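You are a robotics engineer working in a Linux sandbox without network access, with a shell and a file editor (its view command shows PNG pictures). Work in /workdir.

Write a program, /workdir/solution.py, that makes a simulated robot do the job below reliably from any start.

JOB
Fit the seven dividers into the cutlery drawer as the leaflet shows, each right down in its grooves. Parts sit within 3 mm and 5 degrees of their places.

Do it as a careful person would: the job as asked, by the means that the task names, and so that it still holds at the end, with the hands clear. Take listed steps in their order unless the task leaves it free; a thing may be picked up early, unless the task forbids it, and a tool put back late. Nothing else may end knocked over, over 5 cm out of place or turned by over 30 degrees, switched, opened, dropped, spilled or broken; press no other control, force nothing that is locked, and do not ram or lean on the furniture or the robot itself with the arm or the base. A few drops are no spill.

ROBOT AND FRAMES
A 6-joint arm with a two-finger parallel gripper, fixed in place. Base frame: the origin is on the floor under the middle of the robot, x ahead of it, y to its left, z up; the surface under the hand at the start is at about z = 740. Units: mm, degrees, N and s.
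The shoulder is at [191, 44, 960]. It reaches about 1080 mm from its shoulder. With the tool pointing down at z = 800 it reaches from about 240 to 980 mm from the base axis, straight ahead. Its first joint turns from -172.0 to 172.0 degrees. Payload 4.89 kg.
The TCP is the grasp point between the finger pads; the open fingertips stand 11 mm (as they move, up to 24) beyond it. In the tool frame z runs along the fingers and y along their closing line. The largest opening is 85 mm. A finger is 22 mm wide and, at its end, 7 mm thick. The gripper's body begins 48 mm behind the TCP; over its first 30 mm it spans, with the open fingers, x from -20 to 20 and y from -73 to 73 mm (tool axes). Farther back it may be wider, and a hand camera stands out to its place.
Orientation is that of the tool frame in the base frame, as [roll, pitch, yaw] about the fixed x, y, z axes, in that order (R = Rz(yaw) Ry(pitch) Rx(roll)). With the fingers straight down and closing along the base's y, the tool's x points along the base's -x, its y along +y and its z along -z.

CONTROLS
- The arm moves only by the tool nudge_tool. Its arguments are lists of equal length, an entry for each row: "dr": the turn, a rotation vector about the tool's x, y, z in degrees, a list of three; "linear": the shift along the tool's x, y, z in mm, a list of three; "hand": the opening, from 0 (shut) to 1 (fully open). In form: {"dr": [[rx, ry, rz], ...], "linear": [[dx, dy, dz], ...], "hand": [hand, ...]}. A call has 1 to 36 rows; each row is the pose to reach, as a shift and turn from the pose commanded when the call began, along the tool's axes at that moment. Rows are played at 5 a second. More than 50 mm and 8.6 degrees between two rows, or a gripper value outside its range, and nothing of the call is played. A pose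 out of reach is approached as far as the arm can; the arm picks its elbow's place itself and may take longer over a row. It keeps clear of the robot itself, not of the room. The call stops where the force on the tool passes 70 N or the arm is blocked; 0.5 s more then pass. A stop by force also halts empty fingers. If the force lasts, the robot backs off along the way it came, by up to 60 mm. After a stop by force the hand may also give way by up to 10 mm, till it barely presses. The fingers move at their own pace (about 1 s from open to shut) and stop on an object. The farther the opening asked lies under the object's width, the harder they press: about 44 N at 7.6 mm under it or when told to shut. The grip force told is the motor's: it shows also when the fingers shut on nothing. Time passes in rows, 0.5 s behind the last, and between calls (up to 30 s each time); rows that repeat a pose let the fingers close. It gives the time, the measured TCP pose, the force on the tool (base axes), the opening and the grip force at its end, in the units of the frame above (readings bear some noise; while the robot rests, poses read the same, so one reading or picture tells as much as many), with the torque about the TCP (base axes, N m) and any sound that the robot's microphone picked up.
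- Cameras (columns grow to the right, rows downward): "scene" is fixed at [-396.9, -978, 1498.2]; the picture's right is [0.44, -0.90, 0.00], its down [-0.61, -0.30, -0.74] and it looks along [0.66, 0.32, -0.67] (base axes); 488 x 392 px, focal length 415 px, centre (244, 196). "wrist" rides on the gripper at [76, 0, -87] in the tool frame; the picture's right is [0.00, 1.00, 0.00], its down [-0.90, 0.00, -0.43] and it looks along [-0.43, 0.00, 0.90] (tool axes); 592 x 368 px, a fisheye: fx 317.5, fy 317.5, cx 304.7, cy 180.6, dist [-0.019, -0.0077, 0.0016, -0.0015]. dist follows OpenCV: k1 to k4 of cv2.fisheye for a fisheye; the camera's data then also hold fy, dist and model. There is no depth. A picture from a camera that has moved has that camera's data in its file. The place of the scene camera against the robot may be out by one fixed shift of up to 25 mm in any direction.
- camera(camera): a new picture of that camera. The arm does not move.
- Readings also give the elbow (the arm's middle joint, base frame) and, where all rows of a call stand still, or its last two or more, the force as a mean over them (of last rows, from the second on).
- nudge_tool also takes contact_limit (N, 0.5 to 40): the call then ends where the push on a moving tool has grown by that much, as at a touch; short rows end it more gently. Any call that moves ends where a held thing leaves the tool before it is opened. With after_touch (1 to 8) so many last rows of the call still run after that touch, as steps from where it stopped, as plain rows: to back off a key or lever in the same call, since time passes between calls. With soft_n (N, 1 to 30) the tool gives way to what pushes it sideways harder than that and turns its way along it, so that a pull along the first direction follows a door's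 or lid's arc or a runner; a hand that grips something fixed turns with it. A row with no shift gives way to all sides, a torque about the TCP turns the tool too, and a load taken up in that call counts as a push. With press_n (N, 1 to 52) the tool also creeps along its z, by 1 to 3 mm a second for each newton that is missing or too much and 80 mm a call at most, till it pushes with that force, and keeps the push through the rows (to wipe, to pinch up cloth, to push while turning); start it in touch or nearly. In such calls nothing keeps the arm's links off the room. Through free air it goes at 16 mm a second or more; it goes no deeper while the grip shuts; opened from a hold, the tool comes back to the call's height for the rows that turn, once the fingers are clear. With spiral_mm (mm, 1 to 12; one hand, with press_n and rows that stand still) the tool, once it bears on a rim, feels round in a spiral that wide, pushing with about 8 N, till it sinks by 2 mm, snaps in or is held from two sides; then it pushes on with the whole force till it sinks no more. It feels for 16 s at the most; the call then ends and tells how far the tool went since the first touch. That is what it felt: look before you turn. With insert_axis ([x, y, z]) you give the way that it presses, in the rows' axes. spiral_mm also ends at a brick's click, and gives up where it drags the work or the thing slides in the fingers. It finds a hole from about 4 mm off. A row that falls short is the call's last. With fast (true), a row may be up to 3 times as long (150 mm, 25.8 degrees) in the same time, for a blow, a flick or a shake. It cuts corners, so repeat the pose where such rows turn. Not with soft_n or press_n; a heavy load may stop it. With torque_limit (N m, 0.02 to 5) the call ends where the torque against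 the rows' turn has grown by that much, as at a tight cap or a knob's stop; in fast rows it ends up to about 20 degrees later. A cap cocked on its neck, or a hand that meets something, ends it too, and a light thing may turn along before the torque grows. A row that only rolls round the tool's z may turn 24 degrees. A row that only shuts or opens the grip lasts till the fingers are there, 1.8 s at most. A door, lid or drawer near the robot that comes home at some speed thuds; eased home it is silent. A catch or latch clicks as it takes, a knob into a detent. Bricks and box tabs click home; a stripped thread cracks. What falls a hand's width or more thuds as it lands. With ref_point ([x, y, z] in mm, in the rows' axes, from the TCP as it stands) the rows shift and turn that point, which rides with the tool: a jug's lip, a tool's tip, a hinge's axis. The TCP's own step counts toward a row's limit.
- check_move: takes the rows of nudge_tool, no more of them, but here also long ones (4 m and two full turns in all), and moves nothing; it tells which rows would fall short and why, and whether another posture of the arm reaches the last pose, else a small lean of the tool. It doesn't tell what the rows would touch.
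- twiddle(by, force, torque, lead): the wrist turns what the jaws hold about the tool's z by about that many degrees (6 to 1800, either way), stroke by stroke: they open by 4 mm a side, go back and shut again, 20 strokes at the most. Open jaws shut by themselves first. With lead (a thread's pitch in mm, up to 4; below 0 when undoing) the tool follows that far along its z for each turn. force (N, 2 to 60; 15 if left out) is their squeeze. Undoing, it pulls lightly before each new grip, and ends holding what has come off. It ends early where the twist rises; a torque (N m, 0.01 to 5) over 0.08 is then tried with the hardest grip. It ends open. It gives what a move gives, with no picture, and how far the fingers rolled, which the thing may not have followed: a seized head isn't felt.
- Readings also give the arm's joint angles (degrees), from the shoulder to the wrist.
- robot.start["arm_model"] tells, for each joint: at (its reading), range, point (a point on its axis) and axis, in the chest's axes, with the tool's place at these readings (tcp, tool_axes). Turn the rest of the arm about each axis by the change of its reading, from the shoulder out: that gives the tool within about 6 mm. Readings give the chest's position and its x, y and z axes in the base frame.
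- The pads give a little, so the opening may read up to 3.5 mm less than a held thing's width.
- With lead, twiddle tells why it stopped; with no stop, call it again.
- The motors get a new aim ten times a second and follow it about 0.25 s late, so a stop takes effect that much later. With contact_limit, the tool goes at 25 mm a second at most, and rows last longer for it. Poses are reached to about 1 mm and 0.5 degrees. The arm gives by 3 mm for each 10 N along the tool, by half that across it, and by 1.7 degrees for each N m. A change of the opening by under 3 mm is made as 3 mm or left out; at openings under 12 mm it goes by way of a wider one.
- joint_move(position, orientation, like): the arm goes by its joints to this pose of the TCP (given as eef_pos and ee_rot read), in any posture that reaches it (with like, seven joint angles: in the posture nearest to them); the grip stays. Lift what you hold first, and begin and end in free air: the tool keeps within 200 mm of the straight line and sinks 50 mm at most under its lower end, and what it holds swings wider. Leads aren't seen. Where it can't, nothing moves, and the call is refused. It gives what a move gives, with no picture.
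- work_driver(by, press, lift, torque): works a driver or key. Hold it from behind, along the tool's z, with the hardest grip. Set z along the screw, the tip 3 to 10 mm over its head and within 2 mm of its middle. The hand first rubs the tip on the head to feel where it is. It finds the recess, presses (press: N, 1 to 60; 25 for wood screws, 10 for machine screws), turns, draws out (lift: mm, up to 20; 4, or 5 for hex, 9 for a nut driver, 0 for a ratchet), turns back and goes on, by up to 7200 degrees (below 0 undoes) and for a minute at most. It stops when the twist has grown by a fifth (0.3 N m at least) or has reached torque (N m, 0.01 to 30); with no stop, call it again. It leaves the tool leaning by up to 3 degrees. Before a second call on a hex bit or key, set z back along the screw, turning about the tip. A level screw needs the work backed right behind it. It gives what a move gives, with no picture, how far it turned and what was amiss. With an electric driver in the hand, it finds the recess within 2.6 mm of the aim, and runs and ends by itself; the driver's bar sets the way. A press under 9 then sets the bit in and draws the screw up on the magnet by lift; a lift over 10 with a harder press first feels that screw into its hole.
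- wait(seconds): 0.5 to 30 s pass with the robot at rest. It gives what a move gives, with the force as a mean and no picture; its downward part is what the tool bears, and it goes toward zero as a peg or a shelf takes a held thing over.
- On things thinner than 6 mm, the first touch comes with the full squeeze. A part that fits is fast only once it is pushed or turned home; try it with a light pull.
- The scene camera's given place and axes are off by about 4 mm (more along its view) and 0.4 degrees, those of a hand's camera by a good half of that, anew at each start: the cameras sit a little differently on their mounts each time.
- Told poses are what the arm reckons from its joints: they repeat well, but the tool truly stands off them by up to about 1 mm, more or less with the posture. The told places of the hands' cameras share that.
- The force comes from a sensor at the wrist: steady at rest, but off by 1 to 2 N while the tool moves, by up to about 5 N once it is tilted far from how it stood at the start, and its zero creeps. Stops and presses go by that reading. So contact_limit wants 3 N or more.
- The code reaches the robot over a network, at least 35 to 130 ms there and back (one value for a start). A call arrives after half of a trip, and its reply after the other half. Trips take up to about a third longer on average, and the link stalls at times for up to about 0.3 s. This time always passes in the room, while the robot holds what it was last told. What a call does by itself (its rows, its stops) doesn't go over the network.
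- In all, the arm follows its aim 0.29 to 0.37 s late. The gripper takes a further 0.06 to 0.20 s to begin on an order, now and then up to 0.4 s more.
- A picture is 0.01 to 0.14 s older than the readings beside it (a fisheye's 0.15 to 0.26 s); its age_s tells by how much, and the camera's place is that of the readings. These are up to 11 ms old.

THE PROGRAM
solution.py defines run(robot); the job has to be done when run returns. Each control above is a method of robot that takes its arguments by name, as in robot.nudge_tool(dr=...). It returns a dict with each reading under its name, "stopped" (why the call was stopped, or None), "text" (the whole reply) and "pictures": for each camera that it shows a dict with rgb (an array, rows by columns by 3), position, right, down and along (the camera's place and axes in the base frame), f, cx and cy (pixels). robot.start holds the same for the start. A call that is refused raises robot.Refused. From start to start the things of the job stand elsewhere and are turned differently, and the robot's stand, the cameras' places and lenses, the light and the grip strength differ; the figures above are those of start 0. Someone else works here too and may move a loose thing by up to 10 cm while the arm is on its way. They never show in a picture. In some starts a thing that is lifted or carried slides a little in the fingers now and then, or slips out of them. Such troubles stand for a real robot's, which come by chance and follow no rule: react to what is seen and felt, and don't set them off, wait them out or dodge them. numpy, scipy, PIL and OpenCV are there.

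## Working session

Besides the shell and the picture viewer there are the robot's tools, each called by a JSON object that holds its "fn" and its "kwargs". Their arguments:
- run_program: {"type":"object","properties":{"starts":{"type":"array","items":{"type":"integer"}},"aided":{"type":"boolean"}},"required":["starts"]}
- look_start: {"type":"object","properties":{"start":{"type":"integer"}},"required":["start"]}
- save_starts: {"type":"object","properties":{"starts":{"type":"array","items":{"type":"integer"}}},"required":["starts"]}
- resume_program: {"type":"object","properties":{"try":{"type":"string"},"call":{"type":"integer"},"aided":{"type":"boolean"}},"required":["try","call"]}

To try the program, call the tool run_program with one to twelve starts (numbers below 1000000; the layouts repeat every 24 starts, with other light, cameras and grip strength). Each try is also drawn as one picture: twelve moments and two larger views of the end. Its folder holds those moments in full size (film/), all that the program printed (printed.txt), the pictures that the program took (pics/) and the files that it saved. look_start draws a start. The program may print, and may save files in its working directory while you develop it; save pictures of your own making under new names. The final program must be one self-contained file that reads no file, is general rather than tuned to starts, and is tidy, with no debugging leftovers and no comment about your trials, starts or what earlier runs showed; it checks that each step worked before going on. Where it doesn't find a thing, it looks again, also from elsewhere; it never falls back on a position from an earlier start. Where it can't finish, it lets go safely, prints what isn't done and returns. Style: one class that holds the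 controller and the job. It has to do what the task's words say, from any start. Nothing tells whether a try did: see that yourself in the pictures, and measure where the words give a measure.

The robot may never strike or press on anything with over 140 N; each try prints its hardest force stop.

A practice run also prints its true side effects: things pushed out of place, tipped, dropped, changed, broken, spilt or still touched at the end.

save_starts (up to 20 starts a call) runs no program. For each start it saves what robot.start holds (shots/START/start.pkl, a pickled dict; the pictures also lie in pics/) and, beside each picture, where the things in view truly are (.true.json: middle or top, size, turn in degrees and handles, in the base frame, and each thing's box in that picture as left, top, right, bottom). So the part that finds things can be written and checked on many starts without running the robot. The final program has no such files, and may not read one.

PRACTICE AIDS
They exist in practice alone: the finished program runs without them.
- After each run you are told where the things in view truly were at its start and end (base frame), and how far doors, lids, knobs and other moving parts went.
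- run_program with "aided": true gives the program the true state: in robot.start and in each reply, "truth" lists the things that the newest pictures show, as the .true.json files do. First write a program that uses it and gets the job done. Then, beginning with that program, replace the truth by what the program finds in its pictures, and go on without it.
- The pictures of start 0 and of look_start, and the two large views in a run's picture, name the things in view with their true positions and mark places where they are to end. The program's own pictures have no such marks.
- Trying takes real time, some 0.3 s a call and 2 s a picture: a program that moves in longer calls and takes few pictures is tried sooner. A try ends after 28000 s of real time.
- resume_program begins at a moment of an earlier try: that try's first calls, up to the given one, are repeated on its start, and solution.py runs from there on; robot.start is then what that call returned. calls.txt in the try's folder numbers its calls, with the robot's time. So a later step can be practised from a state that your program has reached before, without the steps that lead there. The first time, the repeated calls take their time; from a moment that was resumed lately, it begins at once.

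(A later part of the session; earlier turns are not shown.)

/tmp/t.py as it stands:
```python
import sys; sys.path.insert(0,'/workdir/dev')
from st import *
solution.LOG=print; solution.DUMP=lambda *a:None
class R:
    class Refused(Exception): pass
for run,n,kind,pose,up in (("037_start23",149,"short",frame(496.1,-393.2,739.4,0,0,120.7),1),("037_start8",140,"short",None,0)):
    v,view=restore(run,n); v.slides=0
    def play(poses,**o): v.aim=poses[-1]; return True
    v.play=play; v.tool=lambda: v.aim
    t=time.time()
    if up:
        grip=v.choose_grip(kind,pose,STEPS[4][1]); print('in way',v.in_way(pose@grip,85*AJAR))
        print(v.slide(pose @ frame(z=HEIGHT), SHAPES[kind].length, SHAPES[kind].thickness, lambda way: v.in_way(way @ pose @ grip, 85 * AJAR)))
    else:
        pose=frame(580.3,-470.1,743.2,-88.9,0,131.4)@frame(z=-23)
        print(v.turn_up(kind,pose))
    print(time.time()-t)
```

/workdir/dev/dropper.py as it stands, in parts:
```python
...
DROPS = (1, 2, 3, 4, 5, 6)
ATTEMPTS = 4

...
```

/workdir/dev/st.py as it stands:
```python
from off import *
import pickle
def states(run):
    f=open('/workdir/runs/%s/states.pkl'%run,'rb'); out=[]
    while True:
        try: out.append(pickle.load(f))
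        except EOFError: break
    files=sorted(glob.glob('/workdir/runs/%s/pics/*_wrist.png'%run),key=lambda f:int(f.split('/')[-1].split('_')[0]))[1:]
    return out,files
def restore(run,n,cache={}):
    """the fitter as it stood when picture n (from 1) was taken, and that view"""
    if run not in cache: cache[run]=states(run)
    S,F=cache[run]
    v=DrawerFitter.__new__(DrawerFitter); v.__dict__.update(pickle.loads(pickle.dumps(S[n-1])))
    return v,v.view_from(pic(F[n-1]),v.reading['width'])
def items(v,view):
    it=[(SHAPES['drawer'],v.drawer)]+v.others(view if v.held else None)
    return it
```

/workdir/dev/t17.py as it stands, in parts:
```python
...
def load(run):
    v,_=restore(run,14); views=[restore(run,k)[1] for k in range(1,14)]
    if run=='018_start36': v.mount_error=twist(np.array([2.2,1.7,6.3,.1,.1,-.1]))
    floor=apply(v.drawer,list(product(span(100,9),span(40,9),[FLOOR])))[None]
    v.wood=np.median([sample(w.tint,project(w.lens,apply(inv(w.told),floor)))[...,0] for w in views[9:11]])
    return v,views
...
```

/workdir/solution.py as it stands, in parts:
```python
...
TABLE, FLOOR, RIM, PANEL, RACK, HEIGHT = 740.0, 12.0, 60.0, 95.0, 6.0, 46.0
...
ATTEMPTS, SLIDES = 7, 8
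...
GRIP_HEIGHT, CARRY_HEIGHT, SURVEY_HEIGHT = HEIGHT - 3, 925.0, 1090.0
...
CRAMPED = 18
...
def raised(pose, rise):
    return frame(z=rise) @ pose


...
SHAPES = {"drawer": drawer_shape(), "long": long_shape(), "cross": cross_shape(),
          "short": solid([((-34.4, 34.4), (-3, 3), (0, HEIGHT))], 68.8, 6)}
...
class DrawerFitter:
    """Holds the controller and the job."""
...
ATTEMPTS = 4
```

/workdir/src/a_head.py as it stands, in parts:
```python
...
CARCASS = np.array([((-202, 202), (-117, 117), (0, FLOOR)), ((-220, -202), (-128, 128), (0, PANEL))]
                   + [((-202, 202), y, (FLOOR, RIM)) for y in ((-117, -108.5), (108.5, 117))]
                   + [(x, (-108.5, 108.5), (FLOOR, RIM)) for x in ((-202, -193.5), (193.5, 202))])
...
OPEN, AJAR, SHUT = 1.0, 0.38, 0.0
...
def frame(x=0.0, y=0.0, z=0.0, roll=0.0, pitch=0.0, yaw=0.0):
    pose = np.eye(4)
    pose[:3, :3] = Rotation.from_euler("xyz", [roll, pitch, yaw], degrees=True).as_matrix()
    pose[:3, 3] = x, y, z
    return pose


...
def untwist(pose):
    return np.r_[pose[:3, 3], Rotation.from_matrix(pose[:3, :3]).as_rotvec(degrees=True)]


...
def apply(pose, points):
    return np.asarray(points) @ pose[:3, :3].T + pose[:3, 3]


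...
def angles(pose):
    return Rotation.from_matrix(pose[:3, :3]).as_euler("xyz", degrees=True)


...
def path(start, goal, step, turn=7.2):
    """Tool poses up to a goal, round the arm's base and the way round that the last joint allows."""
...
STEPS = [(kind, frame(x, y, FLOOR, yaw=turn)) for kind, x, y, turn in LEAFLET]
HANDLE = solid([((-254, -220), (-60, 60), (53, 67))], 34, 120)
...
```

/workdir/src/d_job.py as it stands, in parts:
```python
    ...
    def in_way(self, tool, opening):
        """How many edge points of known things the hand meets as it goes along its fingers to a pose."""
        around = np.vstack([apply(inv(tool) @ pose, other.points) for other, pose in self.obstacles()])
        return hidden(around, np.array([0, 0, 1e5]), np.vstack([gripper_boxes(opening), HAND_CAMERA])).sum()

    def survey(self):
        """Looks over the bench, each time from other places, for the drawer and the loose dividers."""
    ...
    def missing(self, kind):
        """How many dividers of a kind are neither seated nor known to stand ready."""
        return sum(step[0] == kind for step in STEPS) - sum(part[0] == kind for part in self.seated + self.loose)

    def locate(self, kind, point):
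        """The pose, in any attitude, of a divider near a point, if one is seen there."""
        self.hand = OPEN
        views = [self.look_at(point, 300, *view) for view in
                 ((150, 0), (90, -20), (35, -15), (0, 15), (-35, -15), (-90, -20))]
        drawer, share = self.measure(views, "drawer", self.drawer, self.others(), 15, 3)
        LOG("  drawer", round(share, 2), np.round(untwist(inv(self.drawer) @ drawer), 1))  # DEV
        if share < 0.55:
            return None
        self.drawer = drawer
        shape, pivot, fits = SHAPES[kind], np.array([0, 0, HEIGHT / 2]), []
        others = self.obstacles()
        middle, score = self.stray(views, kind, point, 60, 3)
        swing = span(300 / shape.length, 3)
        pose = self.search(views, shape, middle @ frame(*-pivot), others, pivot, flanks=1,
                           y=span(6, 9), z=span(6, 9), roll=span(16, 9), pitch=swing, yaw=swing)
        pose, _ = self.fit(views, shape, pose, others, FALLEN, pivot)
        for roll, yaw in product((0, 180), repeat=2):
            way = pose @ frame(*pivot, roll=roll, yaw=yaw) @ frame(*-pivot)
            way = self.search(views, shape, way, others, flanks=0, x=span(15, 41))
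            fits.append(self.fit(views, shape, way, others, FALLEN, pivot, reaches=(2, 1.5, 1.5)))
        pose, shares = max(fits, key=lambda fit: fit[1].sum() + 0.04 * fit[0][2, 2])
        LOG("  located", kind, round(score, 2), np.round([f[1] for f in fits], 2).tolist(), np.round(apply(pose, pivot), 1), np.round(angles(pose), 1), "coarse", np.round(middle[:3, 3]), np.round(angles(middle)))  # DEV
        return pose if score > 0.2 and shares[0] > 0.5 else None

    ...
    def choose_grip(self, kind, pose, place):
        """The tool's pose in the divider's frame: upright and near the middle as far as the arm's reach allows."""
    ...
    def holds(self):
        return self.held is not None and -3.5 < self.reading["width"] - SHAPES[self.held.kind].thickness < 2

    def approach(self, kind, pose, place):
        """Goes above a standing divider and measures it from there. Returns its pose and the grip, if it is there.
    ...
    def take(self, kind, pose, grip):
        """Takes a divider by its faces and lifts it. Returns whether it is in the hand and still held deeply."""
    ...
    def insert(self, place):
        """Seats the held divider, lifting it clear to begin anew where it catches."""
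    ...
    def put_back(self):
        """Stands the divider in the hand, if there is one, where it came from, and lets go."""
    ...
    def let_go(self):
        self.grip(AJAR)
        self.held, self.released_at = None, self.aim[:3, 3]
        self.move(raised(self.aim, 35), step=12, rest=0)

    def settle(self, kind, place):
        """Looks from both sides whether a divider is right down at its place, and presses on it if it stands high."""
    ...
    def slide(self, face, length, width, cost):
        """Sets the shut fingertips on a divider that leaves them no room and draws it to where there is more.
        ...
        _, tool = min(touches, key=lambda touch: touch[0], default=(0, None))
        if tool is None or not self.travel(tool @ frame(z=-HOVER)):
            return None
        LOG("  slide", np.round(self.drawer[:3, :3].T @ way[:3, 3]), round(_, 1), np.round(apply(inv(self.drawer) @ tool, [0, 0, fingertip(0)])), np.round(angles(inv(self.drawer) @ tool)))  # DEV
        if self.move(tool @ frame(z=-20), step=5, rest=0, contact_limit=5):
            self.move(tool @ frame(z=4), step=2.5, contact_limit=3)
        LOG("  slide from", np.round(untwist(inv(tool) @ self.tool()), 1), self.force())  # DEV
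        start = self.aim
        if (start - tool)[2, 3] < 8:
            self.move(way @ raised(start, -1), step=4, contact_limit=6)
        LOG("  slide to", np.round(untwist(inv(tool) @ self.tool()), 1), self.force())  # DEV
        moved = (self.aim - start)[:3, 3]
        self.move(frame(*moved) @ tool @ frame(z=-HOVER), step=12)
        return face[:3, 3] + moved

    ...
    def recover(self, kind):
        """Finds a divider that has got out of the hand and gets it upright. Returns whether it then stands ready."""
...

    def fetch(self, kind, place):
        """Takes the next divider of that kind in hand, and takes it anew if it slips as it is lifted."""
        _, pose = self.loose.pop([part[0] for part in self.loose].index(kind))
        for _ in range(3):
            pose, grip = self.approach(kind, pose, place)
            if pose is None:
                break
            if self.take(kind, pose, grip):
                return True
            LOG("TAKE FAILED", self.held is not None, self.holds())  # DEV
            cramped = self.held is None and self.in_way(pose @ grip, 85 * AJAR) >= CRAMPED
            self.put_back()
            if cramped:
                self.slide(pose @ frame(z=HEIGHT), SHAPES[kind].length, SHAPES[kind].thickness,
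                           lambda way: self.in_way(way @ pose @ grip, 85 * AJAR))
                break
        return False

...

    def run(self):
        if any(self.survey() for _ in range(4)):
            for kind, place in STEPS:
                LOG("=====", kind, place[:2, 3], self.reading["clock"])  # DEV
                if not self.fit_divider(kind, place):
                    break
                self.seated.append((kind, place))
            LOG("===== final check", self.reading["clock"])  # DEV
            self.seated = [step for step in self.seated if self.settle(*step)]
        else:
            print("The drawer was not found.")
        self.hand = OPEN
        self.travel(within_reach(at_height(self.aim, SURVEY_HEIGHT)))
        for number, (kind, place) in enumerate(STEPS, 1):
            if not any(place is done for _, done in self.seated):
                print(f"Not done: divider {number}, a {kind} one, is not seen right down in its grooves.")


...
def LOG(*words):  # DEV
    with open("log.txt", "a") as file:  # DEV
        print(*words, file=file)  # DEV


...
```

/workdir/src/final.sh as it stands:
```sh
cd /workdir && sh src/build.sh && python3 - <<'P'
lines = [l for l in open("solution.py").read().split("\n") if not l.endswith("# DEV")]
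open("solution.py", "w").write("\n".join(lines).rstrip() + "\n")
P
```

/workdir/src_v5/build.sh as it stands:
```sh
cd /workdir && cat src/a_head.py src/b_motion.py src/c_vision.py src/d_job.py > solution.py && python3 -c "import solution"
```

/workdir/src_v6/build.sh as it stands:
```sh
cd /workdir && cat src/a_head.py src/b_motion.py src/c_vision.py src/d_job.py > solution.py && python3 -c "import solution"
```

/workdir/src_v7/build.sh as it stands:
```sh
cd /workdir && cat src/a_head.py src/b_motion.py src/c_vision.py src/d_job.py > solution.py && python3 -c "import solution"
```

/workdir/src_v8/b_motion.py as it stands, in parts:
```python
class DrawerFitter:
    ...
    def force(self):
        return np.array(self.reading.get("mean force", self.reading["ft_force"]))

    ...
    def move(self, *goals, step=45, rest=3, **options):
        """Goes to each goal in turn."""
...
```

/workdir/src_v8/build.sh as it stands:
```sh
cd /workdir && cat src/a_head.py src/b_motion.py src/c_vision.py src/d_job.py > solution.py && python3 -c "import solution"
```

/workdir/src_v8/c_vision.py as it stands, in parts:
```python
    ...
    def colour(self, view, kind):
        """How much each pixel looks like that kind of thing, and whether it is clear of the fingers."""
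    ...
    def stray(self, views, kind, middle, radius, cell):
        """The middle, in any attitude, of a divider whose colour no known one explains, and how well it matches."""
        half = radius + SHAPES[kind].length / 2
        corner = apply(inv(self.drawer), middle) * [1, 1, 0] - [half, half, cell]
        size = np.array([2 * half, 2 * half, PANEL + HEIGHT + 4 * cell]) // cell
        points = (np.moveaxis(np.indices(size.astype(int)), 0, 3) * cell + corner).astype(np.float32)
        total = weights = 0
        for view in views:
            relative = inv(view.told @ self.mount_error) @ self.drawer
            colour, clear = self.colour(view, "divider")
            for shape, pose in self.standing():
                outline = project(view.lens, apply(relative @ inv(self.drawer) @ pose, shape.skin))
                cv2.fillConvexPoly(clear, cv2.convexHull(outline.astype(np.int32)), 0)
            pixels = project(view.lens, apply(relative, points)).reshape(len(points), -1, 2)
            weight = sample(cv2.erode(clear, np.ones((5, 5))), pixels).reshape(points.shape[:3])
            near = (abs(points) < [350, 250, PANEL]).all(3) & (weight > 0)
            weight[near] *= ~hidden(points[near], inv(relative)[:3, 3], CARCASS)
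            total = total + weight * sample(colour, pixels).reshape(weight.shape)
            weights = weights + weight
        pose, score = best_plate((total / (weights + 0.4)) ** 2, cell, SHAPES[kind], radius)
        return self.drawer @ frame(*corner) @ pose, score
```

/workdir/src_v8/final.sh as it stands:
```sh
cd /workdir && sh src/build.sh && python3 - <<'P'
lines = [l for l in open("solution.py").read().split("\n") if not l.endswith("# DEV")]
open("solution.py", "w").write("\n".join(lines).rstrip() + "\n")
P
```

```bash
cd /workdir/dev; cat > /tmp/t2.py <<'E'
import sys; sys.path.insert(0,'/workdir/dev')
from st import *
v,view=restore("037_start23",149); pose=frame(496.1,-393.2,739.4,0,0,120.7)
grip=v.choose_grip("short",pose,STEPS[4][1]); print(np.round(untwist(inv(v.drawer)@pose)), np.round(angles(inv(v.drawer)@pose@grip)))
print([np.round(apply(inv(v.drawer),p[:3,3])) for _,p in v.loose])
for d in (-70,-60,-50,-40,-30,0,30,40,50,60,70):
    way=frame(*pose[:2,:2]@(0,d)); w2=frame(*pose[:2,:2]@(d,0))
    print(d,np.round((inv(v.drawer)@way@pose)[:2,3]),v.in_way(way@pose@grip,85*AJAR),np.round((inv(v.drawer)@w2@pose)[:2,3]),v.in_way(w2@pose@grip,85*AJAR))
E
python3 /tmp/t2.py
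```

```text
[-258.   84.   -1.   -0.   -0. -107.] [-180.   -0. -107.]
[array([-316.,   81.,    6.]), array([-363.,  108.,    6.])]
-70 [-325.  105.] 33 [-237.  151.] 30
-60 [-316.  102.] 12 [-240.  141.] 41
-50 [-306.   99.] 5 [-243.  132.] 46
-40 [-296.   96.] 9 [-246.  122.] 46
-30 [-287.   93.] 41 [-249.  112.] 24
0 [-258.   84.] 38 [-258.   84.] 38
30 [-230.   75.] 24 [-267.   55.] 60
40 [-220.   72.] 26 [-270.   46.] 53
50 [-211.   69.] 26 [-273.   36.] 51
60 [-201.   66.] 35 [-276.   27.] 51
70 [-191.   63.] 43 [-279.   17.] 46
```

```bash
cd /workdir; python3 - <<'E'
p='src/d_job.py'; s=open(p).read()
def rep(a,b,n=1):
    global s
    assert s.count(a)==n,(a,s.count(a))
    s=s.replace(a,b)
a=s.index('    def fetch(self'); b=s.index('    def run(self')
s=s[:a]+'''    def crowding(self, pose):
        """How much is in the way of taking a standing divider."""
        return self.in_way(pose @ frame(z=GRIP_HEIGHT, roll=180), 85 * AJAR)

    def fetch(self, kind, place):
        """Takes the next divider of that kind in hand, and takes it anew if it slips as it is lifted.

        One that leaves the hand no room comes last, and is drawn clear if the hand is indeed stopped.
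        """
        shape, ready = SHAPES[kind], [k for k, part in enumerate(self.loose) if part[0] == kind]
        _, pose = self.loose.pop(min(ready, key=lambda k: self.crowding(self.loose[k][1]) >= CRAMPED))
        for _ in range(3):
            pose, grip = self.approach(kind, pose, place)
            if pose is None:
                break
            if self.take(kind, pose, grip):
                return True
            LOG("TAKE FAILED", self.held is not None, self.holds(), self.crowding(pose))  # DEV
            cramped = self.held is None and self.crowding(pose) >= CRAMPED
            self.put_back()
            if cramped:
                self.slide(raised(pose, HEIGHT), shape.length, shape.thickness, lambda way: self.crowding(way @ pose))
                break
        return False

    def fit_divider(self, kind, place):
        """Fetches a divider and seats it. Wherever a step fails, it looks round and begins anew.

        A fallen divider is seen to first; only if that fails again and again does another take its turn.
        """
        for attempt in range(ATTEMPTS):
            spare = attempt > 3 and any(part[0] == kind for part in self.loose)
            if not self.missing(kind) or spare or self.recover(kind):
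                if self.fetch(kind, place) and self.insert(place):
                    self.let_go()
                    if self.settle(kind, place):
                        return True
                else:
                    self.put_back()
            LOG("AGAIN")  # DEV
            if self.survey() and self.settle(kind, place):
                return True
        return False

'''+s[b:]
open(p,'w').write(s)
E
cat > dev/cont2.py <<'E'


def run(robot):  # DEV
    """goes on with the job from the state at picture PIC of RUN, beginning with a survey"""
    import pickle, json
    RUN, PIC = min(CASES, key=lambda c: abs(robot.start["clock"] - c[2]))[:2]
    f = open("/workdir/runs/%s/states.pkl" % RUN, "rb")
    for _ in range(PIC):
        state = pickle.load(f)
    v = DrawerFitter.__new__(DrawerFitter)
    v.slides = 0
    v.__dict__.update(state)
    v.robot, v.reading, v.views = robot, dict(state["reading"], **robot.start), []
    robot.start.setdefault("pictures", {})["scene"] = json.load(open("/workdir/runs/%s/pics/000_scene.json" % RUN))
    v.seated = STEPS[:len(v.seated)]
    v.views = [None]
    v.survey()
    for kind, place in STEPS[len(v.seated):]:
        LOG("=====", kind, place[:2, 3], v.reading["clock"])
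        ok = v.fit_divider(kind, place)
        LOG("RESULT", ok)
        print("RESULT", ok)
        if not ok:
            break
        v.seated.append((kind, place))


CASES = [("037_start23", 129, 894), ("037_start8", 113, 924)]
E
sh src/build.sh; cat dev/cont2.py >> solution.py; cd dev; python3 /tmp/t.py | tail -5; python3 - <<'E'
import sys; sys.path.insert(0,'/workdir/dev')
from st import *
import glob
# crowding of dividers standing in their racks, over all layouts
out=[]
for d in sorted(glob.glob('/workdir/runs/03[35]_*')):
    run=d.split('/')[-1]
    import pickle
    f=open(d+'/states.pkl','rb')
    for _ in range(14): st=pickle.load(f)
    v=DrawerFitter.__new__(DrawerFitter); v.__dict__.update(st)
    out.append([int(v.crowding(p)) for _,p in v.loose])
print(out)
E
```

```text
  slide [-30.  -1.   0.] 4.9 [-255.  -50.   11.] [180. -25.   2.]
  slide from [-0.  0.  4. -0. -0.  0.] [-0.67 -0.18  0.26]
  slide to [-27.6  -0.   -7.8  -0.   -0.    0. ] [-0.67 -0.18  0.26]
[ 602.84 -450.23  745.2 ]
5.073046684265137
[[0, 0, 0, 0, 0, 0], [0, 0, 0, 0, 0, 0], [0, 0, 0, 0, 0, 0], [0, 0, 0, 0, 0, 0], [0, 0, 0, 0, 0, 0], [0, 0, 0, 0, 0, 0], [0, 0, 0, 0, 0, 0], [0, 0, 0, 0, 0, 0], [0, 0, 0, 0, 0, 0], [0, 0, 0, 0, 0, 0], [0, 0, 0, 0, 0, 0], [0, 0, 0, 0, 0, 0], [0, 0, 0, 0, 0, 0], [0, 0, 0, 0, 0, 0], [0, 0, 0, 0, 0, 0], [0, 0, 0, 0, 0, 0], [0, 0, 0, 0, 0, 0], [0, 0, 0, 0, 0, 0], [0, 0, 0, 0, 0, 0], [0, 0, 0, 0, 0, 0], [0, 0, 0, 0, 0, 0], [0, 0, 0, 0, 0, 0], [0, 0, 0, 0, 0, 0], [0, 0, 0, 0, 0, 0]]
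```

{"fn": "resume_program", "kwargs": {"try": "037_start8", "call": 394}}

```text
start 8: the program ran to its end; ended at 3730 s after 1166 calls; force stops 0; side effects: none; picture: runs/038_start8/film.png
truly, at the start (base frame, mm): cutlery drawer middle [443.0, -649.0, 787.0], turned -140.0 degrees; long divider middle [231.0, -848.0, 769.0], turned -45.0 degrees; long divider middle [197.0, -882.0, 769.0], turned -45.0 degrees; cross divider middle [187.0, -990.0, 769.0], turned -126.0 degrees; short divider middle [661.0, -293.0, 769.0], turned -130.0 degrees; short divider middle [745.0, -363.0, 769.0], turned -130.0 degrees; short divider middle [626.0, -334.0, 769.0], turned -130.0 degrees; short divider middle [710.0, -405.0, 769.0], turned -130.0 degrees
truly, at the end (base frame, mm): cutlery drawer middle [444.0, -649.0, 787.0], turned -140.0 degrees; long divider middle [448.0, -693.0, 775.0], turned -140.0 degrees; long divider middle [400.0, -637.0, 775.0], turned -140.0 degrees; cross divider middle [370.0, -710.0, 775.0], turned -140.0 degrees; short divider middle [571.0, -639.0, 775.0], turned -141.0 degrees; short divider middle [478.0, -620.0, 775.0], turned -140.0 degrees; short divider middle [581.0, -470.0, 743.0], turned -139.0 degrees; short divider middle [478.0, -716.0, 775.0], turned -141.0 degrees; divider rack middle [686.0, -349.0, 749.0], turned -130.0 degrees; leaflet middle [715.0, -779.0, 873.0], turned -133.0 degrees
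RESULT True
RESULT True
RESULT True
RESULT False
```

{"fn": "resume_program", "kwargs": {"try": "037_start23", "call": 423}}

```text
start 23: the program ran to its end; ended at 1448 s after 261 calls; force stops 0; side effects: none; picture: runs/039_start23/film.png
truly, at the start (base frame, mm): cutlery drawer middle [278.0, -510.0, 787.0], turned -132.0 degrees; long divider middle [109.0, -753.0, 769.0], turned -53.0 degrees; long divider middle [71.0, -782.0, 769.0], turned -53.0 degrees; cross divider middle [-98.0, -816.0, 769.0], turned -118.0 degrees; short divider middle [551.0, -227.0, 769.0], turned -163.0 degrees; short divider middle [584.0, -332.0, 769.0], turned -163.0 degrees; short divider middle [499.0, -243.0, 769.0], turned -163.0 degrees; short divider middle [532.0, -348.0, 769.0], turned -163.0 degrees; divider rack middle [541.0, -287.0, 749.0], turned -163.0 degrees
truly, at the end (base frame, mm): cutlery drawer middle [278.0, -510.0, 787.0], turned -132.0 degrees; long divider middle [289.0, -554.0, 775.0], turned -132.0 degrees; long divider middle [234.0, -504.0, 775.0], turned -132.0 degrees; cross divider middle [214.0, -581.0, 775.0], turned -132.0 degrees; short divider middle [293.0, -383.0, 775.0], turned -132.0 degrees; short divider middle [308.0, -476.0, 775.0], turned -132.0 degrees; short divider middle [403.0, -482.0, 775.0], turned -132.0 degrees; short divider middle [322.0, -571.0, 775.0], turned -133.0 degrees; divider rack middle [542.0, -287.0, 749.0], turned -163.0 degrees
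RESULT True
RESULT True
RESULT True
```

```bash
cd /workdir; for r in 038_start8 039_start23; do echo == $r; grep "RECOVER\|located\|pinched\|set down\|=====\|pinch depth\|slide\|TAKE\|ways" runs/$r/log.txt | cut -c1-190 | head -32; done
```

```text
== 038_start8
===== short [-130.    73.6] 979.7
RECOVER short 0.73 [ 581. -473.  740.] [-244.  -47.   -0.]
  located short 0.53 [[0.85, 0.88], [0.84, 0.87], [0.85, 0.88], [0.85, 0.88]] [ 580.2 -470.2  742.9] [ 89.6  -0.5 -48.6] coarse [ 581. -470.  742.] [ 93.   3. -48.]
  ways [3.4 3.4]
  slide [-30.  -1.   0.] 4.9 [-255.  -50.   11.] [180. -25.   2.]
  slide from [-0.1 -1.   1.5  0.1 -0.2 -0. ] [0.  2.7 0.5]
  slide to [-27.3  -0.9 -10.6   0.1  -0.2  -0. ] [-0.34  2.27  0.26]
  located short 0.62 [[0.49, 0.53], [0.5, 0.52], [0.5, 0.52], [0.5, 0.53]] [ 592.3 -459.9  763.5] [-11.6   0.6 131.1] coarse [ 588. -461.  756.] [ -7.  -0. 130.]
RECOVER short 0.65 [ 582. -473.  739.] [-244.  -47.   -0.]
  located short 0.54 [[0.87, 0.92], [0.87, 0.92], [0.87, 0.92], [0.87, 0.92]] [ 580.2 -470.1  742.8] [ 89.5   0.5 131.2] coarse [ 581. -470.  742.] [-92.  -3. 132.]
  ways [3.8 3.4]
  slide [-30.  -1.  -0.] 4.9 [-255.  -50.   11.] [180. -25.   2.]
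  slide from [ 0.7 -0.2  1.8 -0.  -0.2  0.3] [-0.23  3.48  2.39]
  slide to [-26.9  -0.6  -9.9   0.   -0.2   0.2] [-0.77  2.83  0.32]
  located short 0.61 [[0.44, 0.41], [0.44, 0.41], [0.44, 0.41], [0.44, 0.41]] [ 590.8 -458.2  764.9] [-11.3   5.2 131.3] coarse [ 588. -461.  756.] [  5.   0. -48.]
RECOVER short 0.71 [ 582. -473.  740.] [-245.  -47.   -0.]
  located short 0.55 [[0.87, 0.85], [0.87, 0.85], [0.87, 0.85], [0.86, 0.85]] [ 580.3 -470.1  743. ] [-89.1   0.5 131.3] coarse [ 581. -471.  742.] [ 90.   0. -51.]
  ways [3.4 3.5]
  slide [-30.  -1.   0.] 4.9 [-255.  -50.   11.] [180. -25.   2.]
  slide from [ 0.1 -0.1  1.2  0.   0.   0.2] [-0.07  4.27  3.44]
  slide to [-27.5   0.7 -10.4   0.    0.    0.2] [-0.72  3.11 -0.42]
  located short 0.62 [[0.52, 0.49], [0.52, 0.49], [0.52, 0.49], [0.52, 0.49]] [ 590.7 -461.2  761.6] [-18.6  -1.  130.6] coarse [ 590. -462.  756.] [ -4.   0. 136.]
  ways [16.4  3.8]
  slide [  1. -70.   0.] 3.5 [-261.  -80.   23.] [-180.   -0. -179.]
  slide from [ 0.4  0.2  3.9 -0.2 -0.1 -0.1] [-0.76  1.18  0.02]
  slide to [  0.1 -70.3   5.1  -0.2  -0.1  -0.1] [-0.66  0.68 -0.07]
  located short 0.62 [[0.51, 0.49], [0.52, 0.49], [0.52, 0.48], [0.52, 0.48]] [ 589.5 -459.2  760.5] [-18.8   3.8 130. ] coarse [ 580. -453.  757.] [  6.   1. -46.]
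  ways [11.4  3.8]
  slide [-16.   3.   0.] 4.1 [-256.  -84.   39.] [-180.   -0. -180.]
  slide from [-0.1  0.2  3.7  0.  -0.   0. ] [-1.36  0.82 -0.48]
  slide to [16.1  2.8  4.7  0.  -0.   0. ] [-1.3   1.05 -0.33]
  located short 0.62 [[0.6, 0.48], [0.6, 0.48], [0.61, 0.48], [0.61, 0.48]] [ 591.  -460.7  761.5] [ 16.8   1.5 -49.4] coarse [ 590. -461.  756.] [-13.   0. 131.]
== 039_start23
===== short [-10.   73.6] 944.1
RECOVER short 0.38 [ 496. -394.  760.] [-257.   84.   20.]
  located short 0.4 [[0.94, 0.83], [0.94, 0.83], [0.94, 0.83], [0.94, 0.83]] [ 496.  -393.2  762.8] [ -0.1  -0.4 -59.2] coarse [ 497. -394.  763.] [  5.   5. 121.]
===== short [-70.   0.] 1051.0
===== short [-130.   -73.6] 1117.8
TAKE FAILED False False 37
  ways [4]
  slide [-48.  15.  -0.] 0.4 [-258.   84.   46.] [180.  -0. -17.]
  slide from [ 0.4 -0.1  1.5 -0.1 -0.3 -0.1] [-1.6  3.9 13.4]
  slide to [-49.9  -0.7   2.5  -0.2  -0.3  -0.1] [ 0.16 -0.19  0.22]
RECOVER short 0.74 [ 509. -385.  750.] [-273.   88.    9.]
  located short 0.78 [[0.79, 0.87], [0.79, 0.87], [0.79, 0.87], [0.79, 0.87]] [ 509.2 -384.7  746.5] [ 79.7   1.1 122.2] coarse [ 510. -385.  745.] [ 73.   1. 123.]
  pinch depth 4.7 [0.6 0.2 2.2]
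  pinched 69.6 77 4.7 [ 0.48 -0.29  1.56]
  set down True [ 0.4 -0.3 -0.6 -0.   0.2  0.3] 69.6
  located short 0.82 [[0.85, 0.86], [0.85, 0.86], [0.85, 0.86], [0.85, 0.86]] [ 351.7 -325.2  837.9] [-89.9  -0.5 137.2] coarse [ 352. -326.  838.] [ 87.   0. -44.]
  pinch depth 14.1 [ 0.52 -0.01  1.07]
  pinched 46.1 54 13.9 [0.47 0.11 1.11]
  set down True [-0.2  0.4 -0.4  0.   0.1 -0.1] 46.1
  located short 0.49 [[0.85, 0.85], [0.85, 0.85], [0.85, 0.85], [0.85, 0.85]] [ 315.7 -294.1  858. ] [  0.    0.  -42.4] coarse [ 315. -293.  859.] [ -0.   0. 138.]
```

```bash
cd /workdir; cat > dev/ls.py <<'E'
import glob,re,numpy as np
num=lambda s:[float(x) for x in re.findall(r'-?\d+\.?\d*(?:e[-+]\d+)?',s)]
good=[];bad=[]
for d in sorted(glob.glob('runs/03[267]_*')):
    L=open(d+'/log.txt').read().split('\n')
    for i,l in enumerate(L):
        if l.startswith('  located') and L[i+1].startswith('  truth'):
            n=num(l); sh=np.array(n[1:9]).reshape(4,2); p=np.array(n[9:12]); t=np.array(num(L[i+1])[:3])
            b=sh[sh.sum(1).argmax()]
            (good if np.linalg.norm(p-t)<5 else bad).append((n[0],b[0],b[1],round(np.linalg.norm(p-t)),l.split()[1],d[5:]))
g=np.array([x[:3] for x in good]); print(len(g)); print(np.percentile(g,[0,2,5,10,25,50],axis=0))
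print(sorted(good,key=lambda x:x[1])[:10])
for b in bad: print(b)
E
python3 dev/ls.py; grep -n "  pic \|located" runs/038_start8/log.txt | grep -B1 located | head -8 | cut -c1-60; cat dev/t34.py | head -20
```

```text
116
[[0.36   0.66   0.45  ]
 [0.396  0.713  0.528 ]
 [0.4275 0.7625 0.685 ]
 [0.45   0.805  0.765 ]
 [0.54   0.85   0.82  ]
 [0.68   0.885  0.86  ]]
[(0.79, np.float64(0.66), np.float64(0.5), 3, 'short', '036_start23'), (0.68, np.float64(0.69), np.float64(0.67), 1, 'short', '032_start19'), (0.78, np.float64(0.71), np.float64(0.73), 1, 'short', '036_start23'), (0.78, np.float64(0.72), np.float64(0.73), 0, 'short', '036_start23'), (0.78, np.float64(0.72), np.float64(0.81), 1, 'short', '036_start23'), (0.67, np.float64(0.74), np.float64(0.69), 1, 'short', '032_start19'), (0.67, np.float64(0.77), np.float64(0.63), 2, 'short', '032_start19'), (0.78, np.float64(0.78), np.float64(0.45), 3, 'short', '036_start23'), (0.75, np.float64(0.78), np.float64(0.78), 1, 'short', '036_start23'), (0.78, np.float64(0.79), np.float64(0.51), 3, 'short', '036_start23')]
(0.5, np.float64(0.69), np.float64(0.79), 121, 'cross', '032_start12')
(0.5, np.float64(0.77), np.float64(0.64), 120, 'cross', '032_start12')
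(0.55, np.float64(0.59), np.float64(0.52), 25, 'short', '037_start8')
(0.61, np.float64(0.57), np.float64(0.31), 23, 'short', '037_start8')
(0.6, np.float64(0.46), np.float64(0.45), 25, 'short', '037_start8')
(0.56, np.float64(0.54), np.float64(0.49), 25, 'short', '037_start8')
(0.61, np.float64(0.52), np.float64(0.41), 23, 'short', '037_start8')
(0.6, np.float64(0.55), np.float64(0.41), 22, 'short', '037_start8')
(0.6, np.float64(0.47), np.float64(0.55), 27, 'short', '037_start8')
(0.56, np.float64(0.59), np.float64(0.55), 25, 'short', '037_start8')
50:  pic 132
53:  located short 0.53 [[0.85, 0.88], [0.84, 0.87], [0.85, 
--
79:  pic 138
82:  located short 0.62 [[0.49, 0.53], [0.5, 0.52], [0.5, 0.
--
137:  pic 159
140:  located short 0.54 [[0.87, 0.92], [0.87, 0.92], [0.87,
from st import *
ims=[]
for a in sys.argv[1:]:
    run,ks=a.split(':')
    for k in ks.split(','): ims.append(restore(run,int(k))[1].lens['rgb'][:,:,::-1])
ims=[cv2.resize(i,None,fx=.72,fy=.72,interpolation=cv2.INTER_AREA) for i in ims]
while len(ims)%3: ims.append(ims[0]*0)
cv2.imwrite('/tmp/a.png',np.vstack([np.hstack(ims[i:i+3]) for i in range(0,len(ims),3)]))
```

```bash
cd /workdir/dev; ls ../runs/038_start8/pics | head -4; python3 t34.py 038_start8:14,15,16,17,18,19,20,21,22,23,24,25; cat t42.py
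```

```text
1000_wrist.json
1000_wrist.png
1002_wrist.json
1002_wrist.png
from st import *
from t28 import cases
for arg in sys.argv[1:]:
    run,_,ns=arg.partition(':')
    for n,kind,c,yaw,tilt in cases(run):
        if ns and str(n) not in ns.split(','): continue
        it=iter([restore(run,k)[1] for k in range(n-5,n+1)])
        v,_=restore(run,n); v.look_at=lambda *a: next(it)
        logs=[]; solution.LOG=lambda *a:logs.append(a)
        pose=v.locate(kind,c+[8,-5,0]); a=[l for l in logs if l[0]=='  located']
        if a: a=a[-1]; print(run[-7:],n,kind,'tilt',tilt,'score',a[2],np.round(a[3],2).sum(1),'err',np.round(a[4]-c,1),a[5],'' if pose is not None else 'NONE',flush=True)
```

View /tmp/a.png

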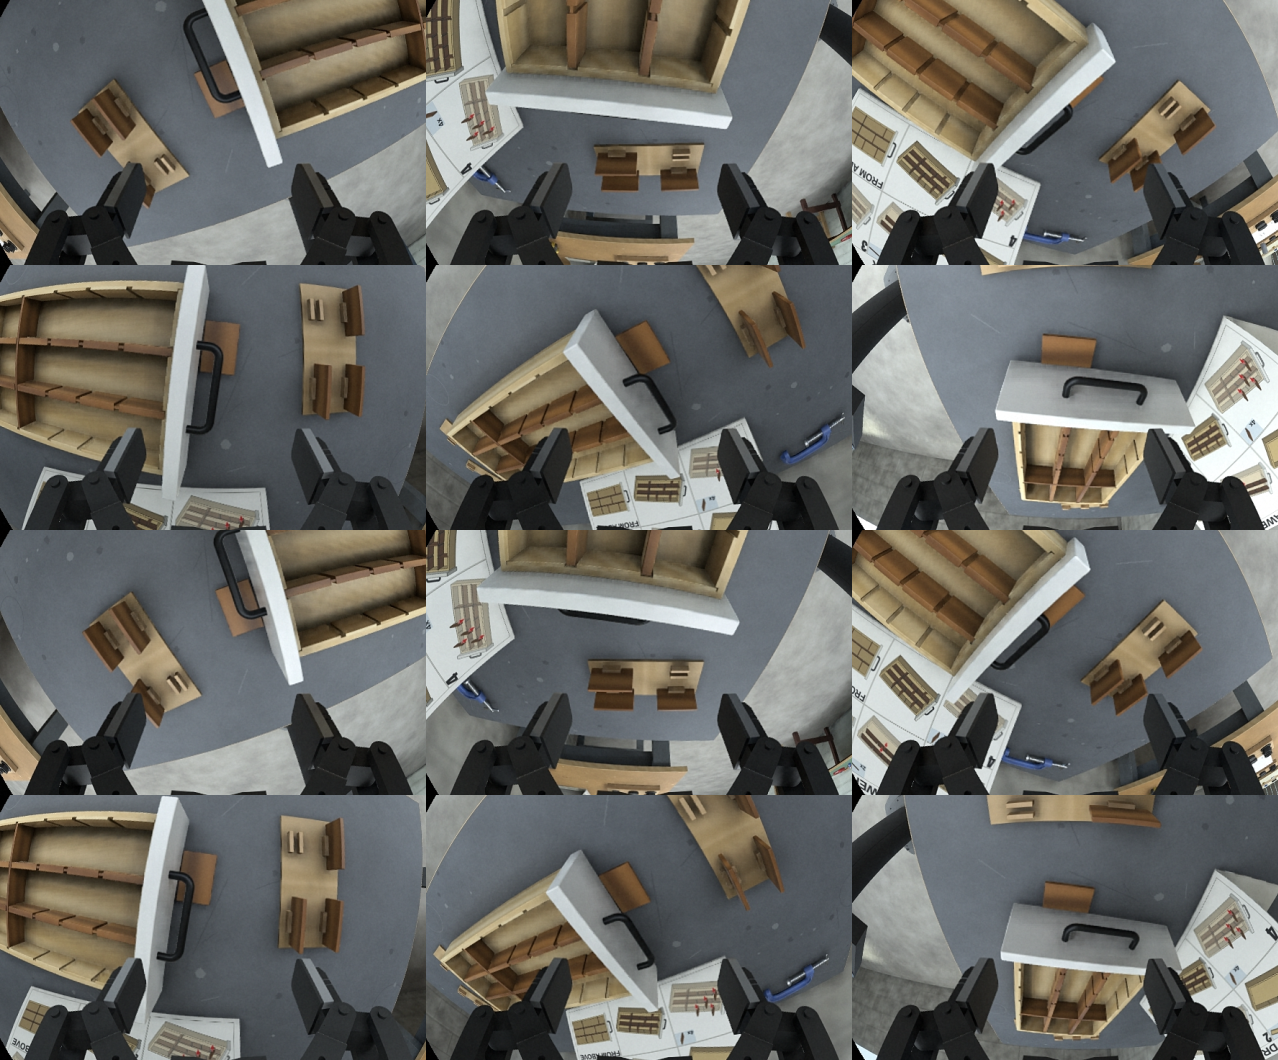

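```bash
cd /workdir/dev; cat > /tmp/t3.py <<'E'
import sys; sys.path.insert(0,'/workdir/dev')
from st import *
run='038_start8'
views=[restore(run,k)[1] for k in range(20,26)]; v,_=restore(run,25)
ims=[]
keep={}
bp=solution.best_plate
def spy(fill,*a): keep['f']=fill; return bp(fill,*a)
solution.best_plate=spy
m,s=v.stray(views,'short',np.array([603,-450,745.]),60,3); print(np.round(apply(inv(v.drawer),m[:3,3])),np.round(angles(inv(v.drawer)@m)),s)
for w in views:
    c,clear=v.colour(w,'divider'); ims.append(cv2.resize((c*255*(0.3+0.7*clear)).astype(np.uint8),None,fx=.7,fy=.7))
top=np.vstack([np.hstack(ims[:3]),np.hstack(ims[3:])])
f=keep['f']; print(f.shape)
sl=[f[:,:,k] for k in (1,3,6,9,12)]+[f[:,int(np.argmax(f.sum((0,2)))),:]]
sl=[cv2.resize((np.clip(x,0,1)*255).astype(np.uint8),(207,207),interpolation=cv2.INTER_NEAREST) for x in sl]
b=np.hstack(sl); b=cv2.resize(b,(top.shape[1],207))
cv2.imwrite('/tmp/a.png',np.vstack([top,b]))
E
python3 /tmp/t3.py
```

```text
[-258.  -51.   16.] [ -8.  -1. -90.] 0.6199914026757252
(62, 62, 51)
```

View /tmp/a.png

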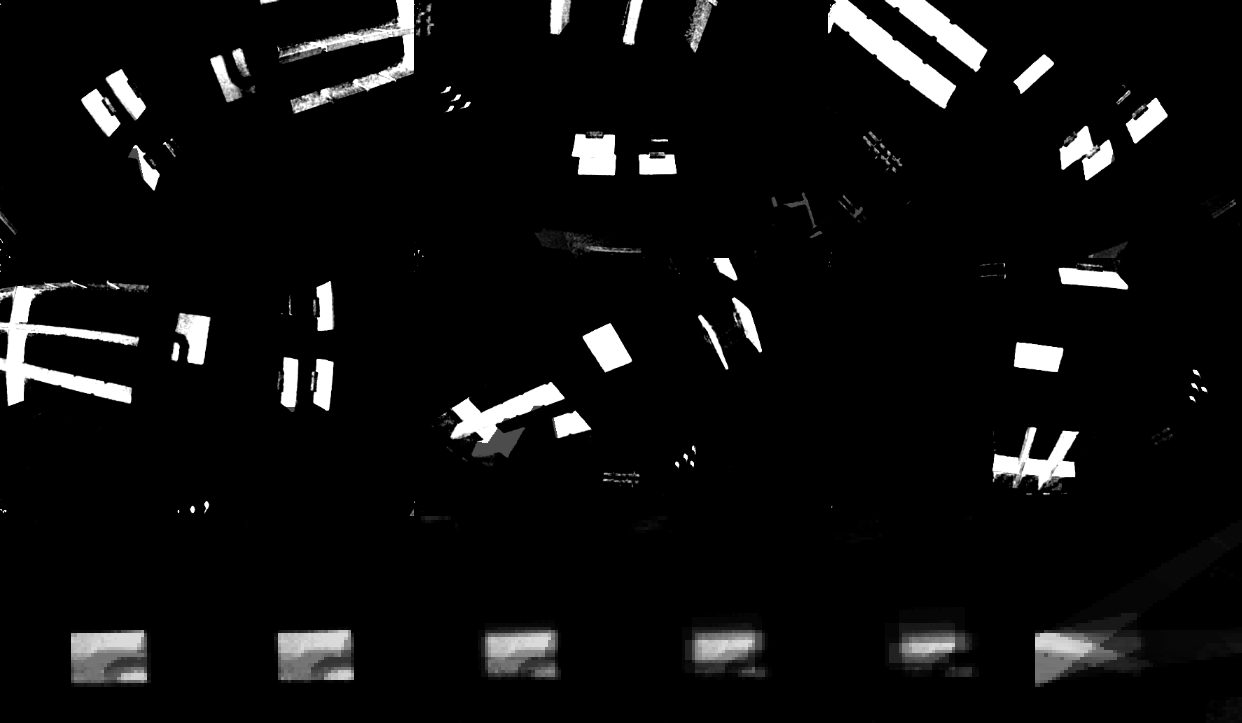

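```bash
cd /workdir; python3 - <<'E'
def rep(a,b,n=1):
    global s
    assert s.count(a)==n,(a,s.count(a))
    s=s.replace(a,b)
p='src/c_vision.py'; s=open(p).read()
rep('''inv(relative)[:3, 3], CARCASS)''','''inv(relative)[:3, 3], np.vstack([CARCASS, HANDLE.boxes]))''')
open(p,'w').write(s)
p='src/d_job.py'; s=open(p).read()
rep("score > 0.2 and shares[0] > 0.5 else None","score > 0.2 and shares[0] > 0.62 else None")
rep('''        if (start - tool)[2, 3] < 8:
            self.move(way @ raised(start, -1), step=4, contact_limit=6)
''','''        if (start - tool)[2, 3] < 8 and self.move(raised(start, -2)):
            LOG("  pressed", self.force())  # DEV
            self.move(way @ self.aim, step=4, contact_limit=6)
''')
open(p,'w').write(s)
E
sh src/build.sh; cd dev; python3 /tmp/t3.py; python3 - <<'E'
import sys; sys.path.insert(0,'/workdir/dev')
from st import *
run='038_start8'
S,_=states(run)
import re
L=open('/workdir/runs/%s/log.txt'%run).read().split('\n'); n=0; ends=[]
for l in L:
    if l.startswith('  pic '): n+=1
    if l.startswith('  located'): ends.append(n)
for n in ends[:9]:
    it=iter([restore(run,k)[1] for k in range(n-5,n+1)]); v,_=restore(run,n); v.look_at=lambda *a: next(it)
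    logs=[]; solution.LOG=lambda *a:logs.append(a)
    pose=v.locate('short',np.array([595,-455,745.])); a=[l for l in logs if l[0]=='  located'][-1]; print(n,a[2],a[3][0],a[4],a[5],pose is not None,flush=True)
E
```

```text
[-245.  -49.    2.] [ 82.   0. -89.] 0.7265054595476909
(62, 62, 51)
19 0.71 [0.84, 0.89] [ 580.2 -470.2  742.9] [-89.5   0.5 131.3] True
25 0.73 [0.91, 0.88] [ 580.3 -470.1  742.9] [ 89.9   0.2 131.4] True
46 0.71 [0.87, 0.92] [ 580.2 -470.1  742.9] [-90.5   0.5 131.2] True
52 0.73 [0.93, 0.89] [ 580.4 -470.2  742.7] [ 88.8   0.1 131.7] True
73 0.72 [0.87, 0.85] [ 580.3 -470.1  743. ] [-89.2   0.5 131.3] True
79 0.73 [0.98, 0.9] [ 580.8 -469.7  742.6] [-90.7   0.6 131.4] True
85 0.79 [0.96, 0.92] [ 581.  -469.6  742.9] [-90.    0.2 131.3] True
91 0.73 [0.96, 0.95] [ 580.7 -469.7  742.5] [ 89.6   0.4 131.2] True
97 0.79 [0.98, 0.94] [ 580.9 -469.7  742.7] [-89.4   0.3 131.4] True
```

```bash
cd /workdir; sed -i 's/score > 0.2 and shares\[0\] > 0.62 else None/score > 0.2 and shares[0] > 0.55 else None/' src/d_job.py; sh src/build.sh; cat dev/cont2.py >> solution.py
```

```text
(no output)
```

{"fn": "resume_program", "kwargs": {"try": "037_start8", "call": 394}}

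```text
start 8: the program ran to its end; ended at 1803 s after 385 calls; force stops 0; side effects: none; picture: runs/040_start8/film.png
truly, at the start (base frame, mm): cutlery drawer middle [443.0, -649.0, 787.0], turned -140.0 degrees; long divider middle [231.0, -848.0, 769.0], turned -45.0 degrees; long divider middle [197.0, -882.0, 769.0], turned -45.0 degrees; cross divider middle [187.0, -990.0, 769.0], turned -126.0 degrees; short divider middle [661.0, -293.0, 769.0], turned -130.0 degrees; short divider middle [745.0, -363.0, 769.0], turned -130.0 degrees; short divider middle [626.0, -334.0, 769.0], turned -130.0 degrees; short divider middle [710.0, -405.0, 769.0], turned -130.0 degrees
truly, at the end (base frame, mm): cutlery drawer middle [444.0, -649.0, 787.0], turned -140.0 degrees; long divider middle [447.0, -694.0, 775.0], turned -140.0 degrees; long divider middle [400.0, -637.0, 775.0], turned -140.0 degrees; cross divider middle [370.0, -710.0, 775.0], turned -140.0 degrees; short divider middle [478.0, -715.0, 775.0], turned -140.0 degrees; short divider middle [476.0, -526.0, 775.0], turned -140.0 degrees; short divider middle [571.0, -639.0, 775.0], turned 40.0 degrees; short divider middle [478.0, -620.0, 775.0], turned -140.0 degrees; divider rack middle [686.0, -348.0, 749.0], turned -130.0 degrees; leaflet middle [715.0, -779.0, 873.0], turned -133.0 degrees
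RESULT True
RESULT True
RESULT True
RESULT True
```

```bash
cd /workdir; grep "RECOVER\|located\|pinched\|set down\|=====\|pinch depth\|slide\|TAKE\|pressed" runs/040_start8/log.txt | cut -c1-170 | head -32; rm -rf src_v9; cp -r src src_v9
```

```text
===== short [-130.    73.6] 979.6
RECOVER short 0.73 [ 581. -473.  740.] [-244.  -47.   -0.]
  located short 0.72 [[0.89, 0.88], [0.89, 0.89], [0.9, 0.89], [0.9, 0.89]] [ 580.3 -470.1  743.5] [-89.1   1.4 131.3] coarse [ 581. -471.  743.] [-83.   3. -50.]
  slide [-30.  -1.  -0.] 4.9 [-255.  -50.   11.] [180. -25.   2.]
  slide from [ 0.7 -1.   2.  -0.   0.1  0.2] [-0.37  3.54  3.08]
  pressed [-1.61  3.23  4.75]
  slide to [-27.8  -1.1  -8.5  -0.    0.1   0.2] [0.04 2.56 0.08]
  located short 0.76 [[0.98, 0.9], [0.98, 0.9], [0.98, 0.9], [0.98, 0.9]] [ 584.6 -466.8  742.7] [-89.2  -0.1 -48.6] coarse [ 585. -467.  741.] [ 88.  -1. 131.]
  slide [-50.  -1.   0.] 4.9 [-261.  -50.   11.] [180. -25.   2.]
  slide from [-0.3  0.2  1.3  0.1  0.1 -0. ] [-0.5  2.7  0.5]
  pressed [-1.43  3.41  4.25]
  slide to [-46.5   0.2 -18.2   0.1   0.1  -0. ] [-0.36  2.47  0.3 ]
  located short 0.76 [[0.95, 0.95], [0.95, 0.95], [0.95, 0.95], [0.95, 0.95]] [ 587.6 -464.6  742.8] [ 89.2   0.2 131.4] coarse [ 587. -465.  742.] [ 85.  -0. 130.]
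  slide [-30.  -1.   0.] 4.9 [-264.  -50.   11.] [180. -25.   2.]
  slide from [ 0.3 -0.3  1.8  0.1 -0.  -0. ] [0.03 4.18 3.86]
  pressed [-1.2   3.93  4.56]
  slide to [-27.7  -0.9  -8.5   0.1  -0.   -0. ] [-0.6   2.76 -0.17]
  located short 0.77 [[0.98, 0.86], [0.98, 0.86], [0.98, 0.86], [0.98, 0.86]] [ 590.9 -462.6  742.4] [-89.   -0.3 -48.5] coarse [ 591. -463.  741.] [-88.   0. -49.]
  slide [-50.  -2.   0.] 2.4 [-278.  -50.    6.] [-180.   -0. -178.]
  slide from [0.5 0.4 1.3 0.1 0.  0.1] [0.2 0.4 1.2]
  pressed [-0.68  1.26  4.97]
  slide to [24.3  0.6  1.2 -0.   0.1  0.1] [0.4 1.8 2.5]
  located short 0.79 [[0.95, 0.92], [0.95, 0.92], [0.95, 0.92], [0.95, 0.92]] [ 607.9 -448.5  742.7] [-89.8  -0.3 -48.8] coarse [ 609. -449.  742.] [ 92.   1. 132.]
  pinch depth 7.0 [-1.   1.   0.7]
  pinched 69.2 77 4.3 [-1.7   1.83  5.51]
  set down True [ 0.5  0.1  0.  -0.1 -0.1  0.1] 69.2
RECOVER short 0.57 [ 541. -477.  840.] [-210.  -70.  100.]
  located short 0.8 [[0.87, 0.86], [0.87, 0.86], [0.87, 0.86], [0.87, 0.86]] [ 541.3 -475.8  838.2] [-8.930e+01  1.000e-01  1.297e+02] coarse [ 542. -476.  838.] [ 93.  -
  pinch depth 13.5 [-0.97  1.42  0.14]
  pinched 46.1 54 13.3 [-1.02  1.49  0.25]
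  set down True [ 0.4  0.9 -0.3 -0.1  0.2  0.1] 46.1
  located short 0.51 [[0.93, 0.94], [0.93, 0.94], [0.93, 0.94], [0.93, 0.94]] [ 511.2 -439.4  858.1] [ -0.1  -0.4 -50.1] coarse [ 510. -440.  859.] [  0.  -1. -50.]
```

```bash
cd /workdir; sh src/build.sh; sed 's/^ATTEMPTS = 4$//' dev/dropper.py >> solution.py; tail -8 solution.py
```

```text
DROPS = (1, 2, 3, 4, 5, 6)



def run(robot):
    Dropper(robot).run()
```

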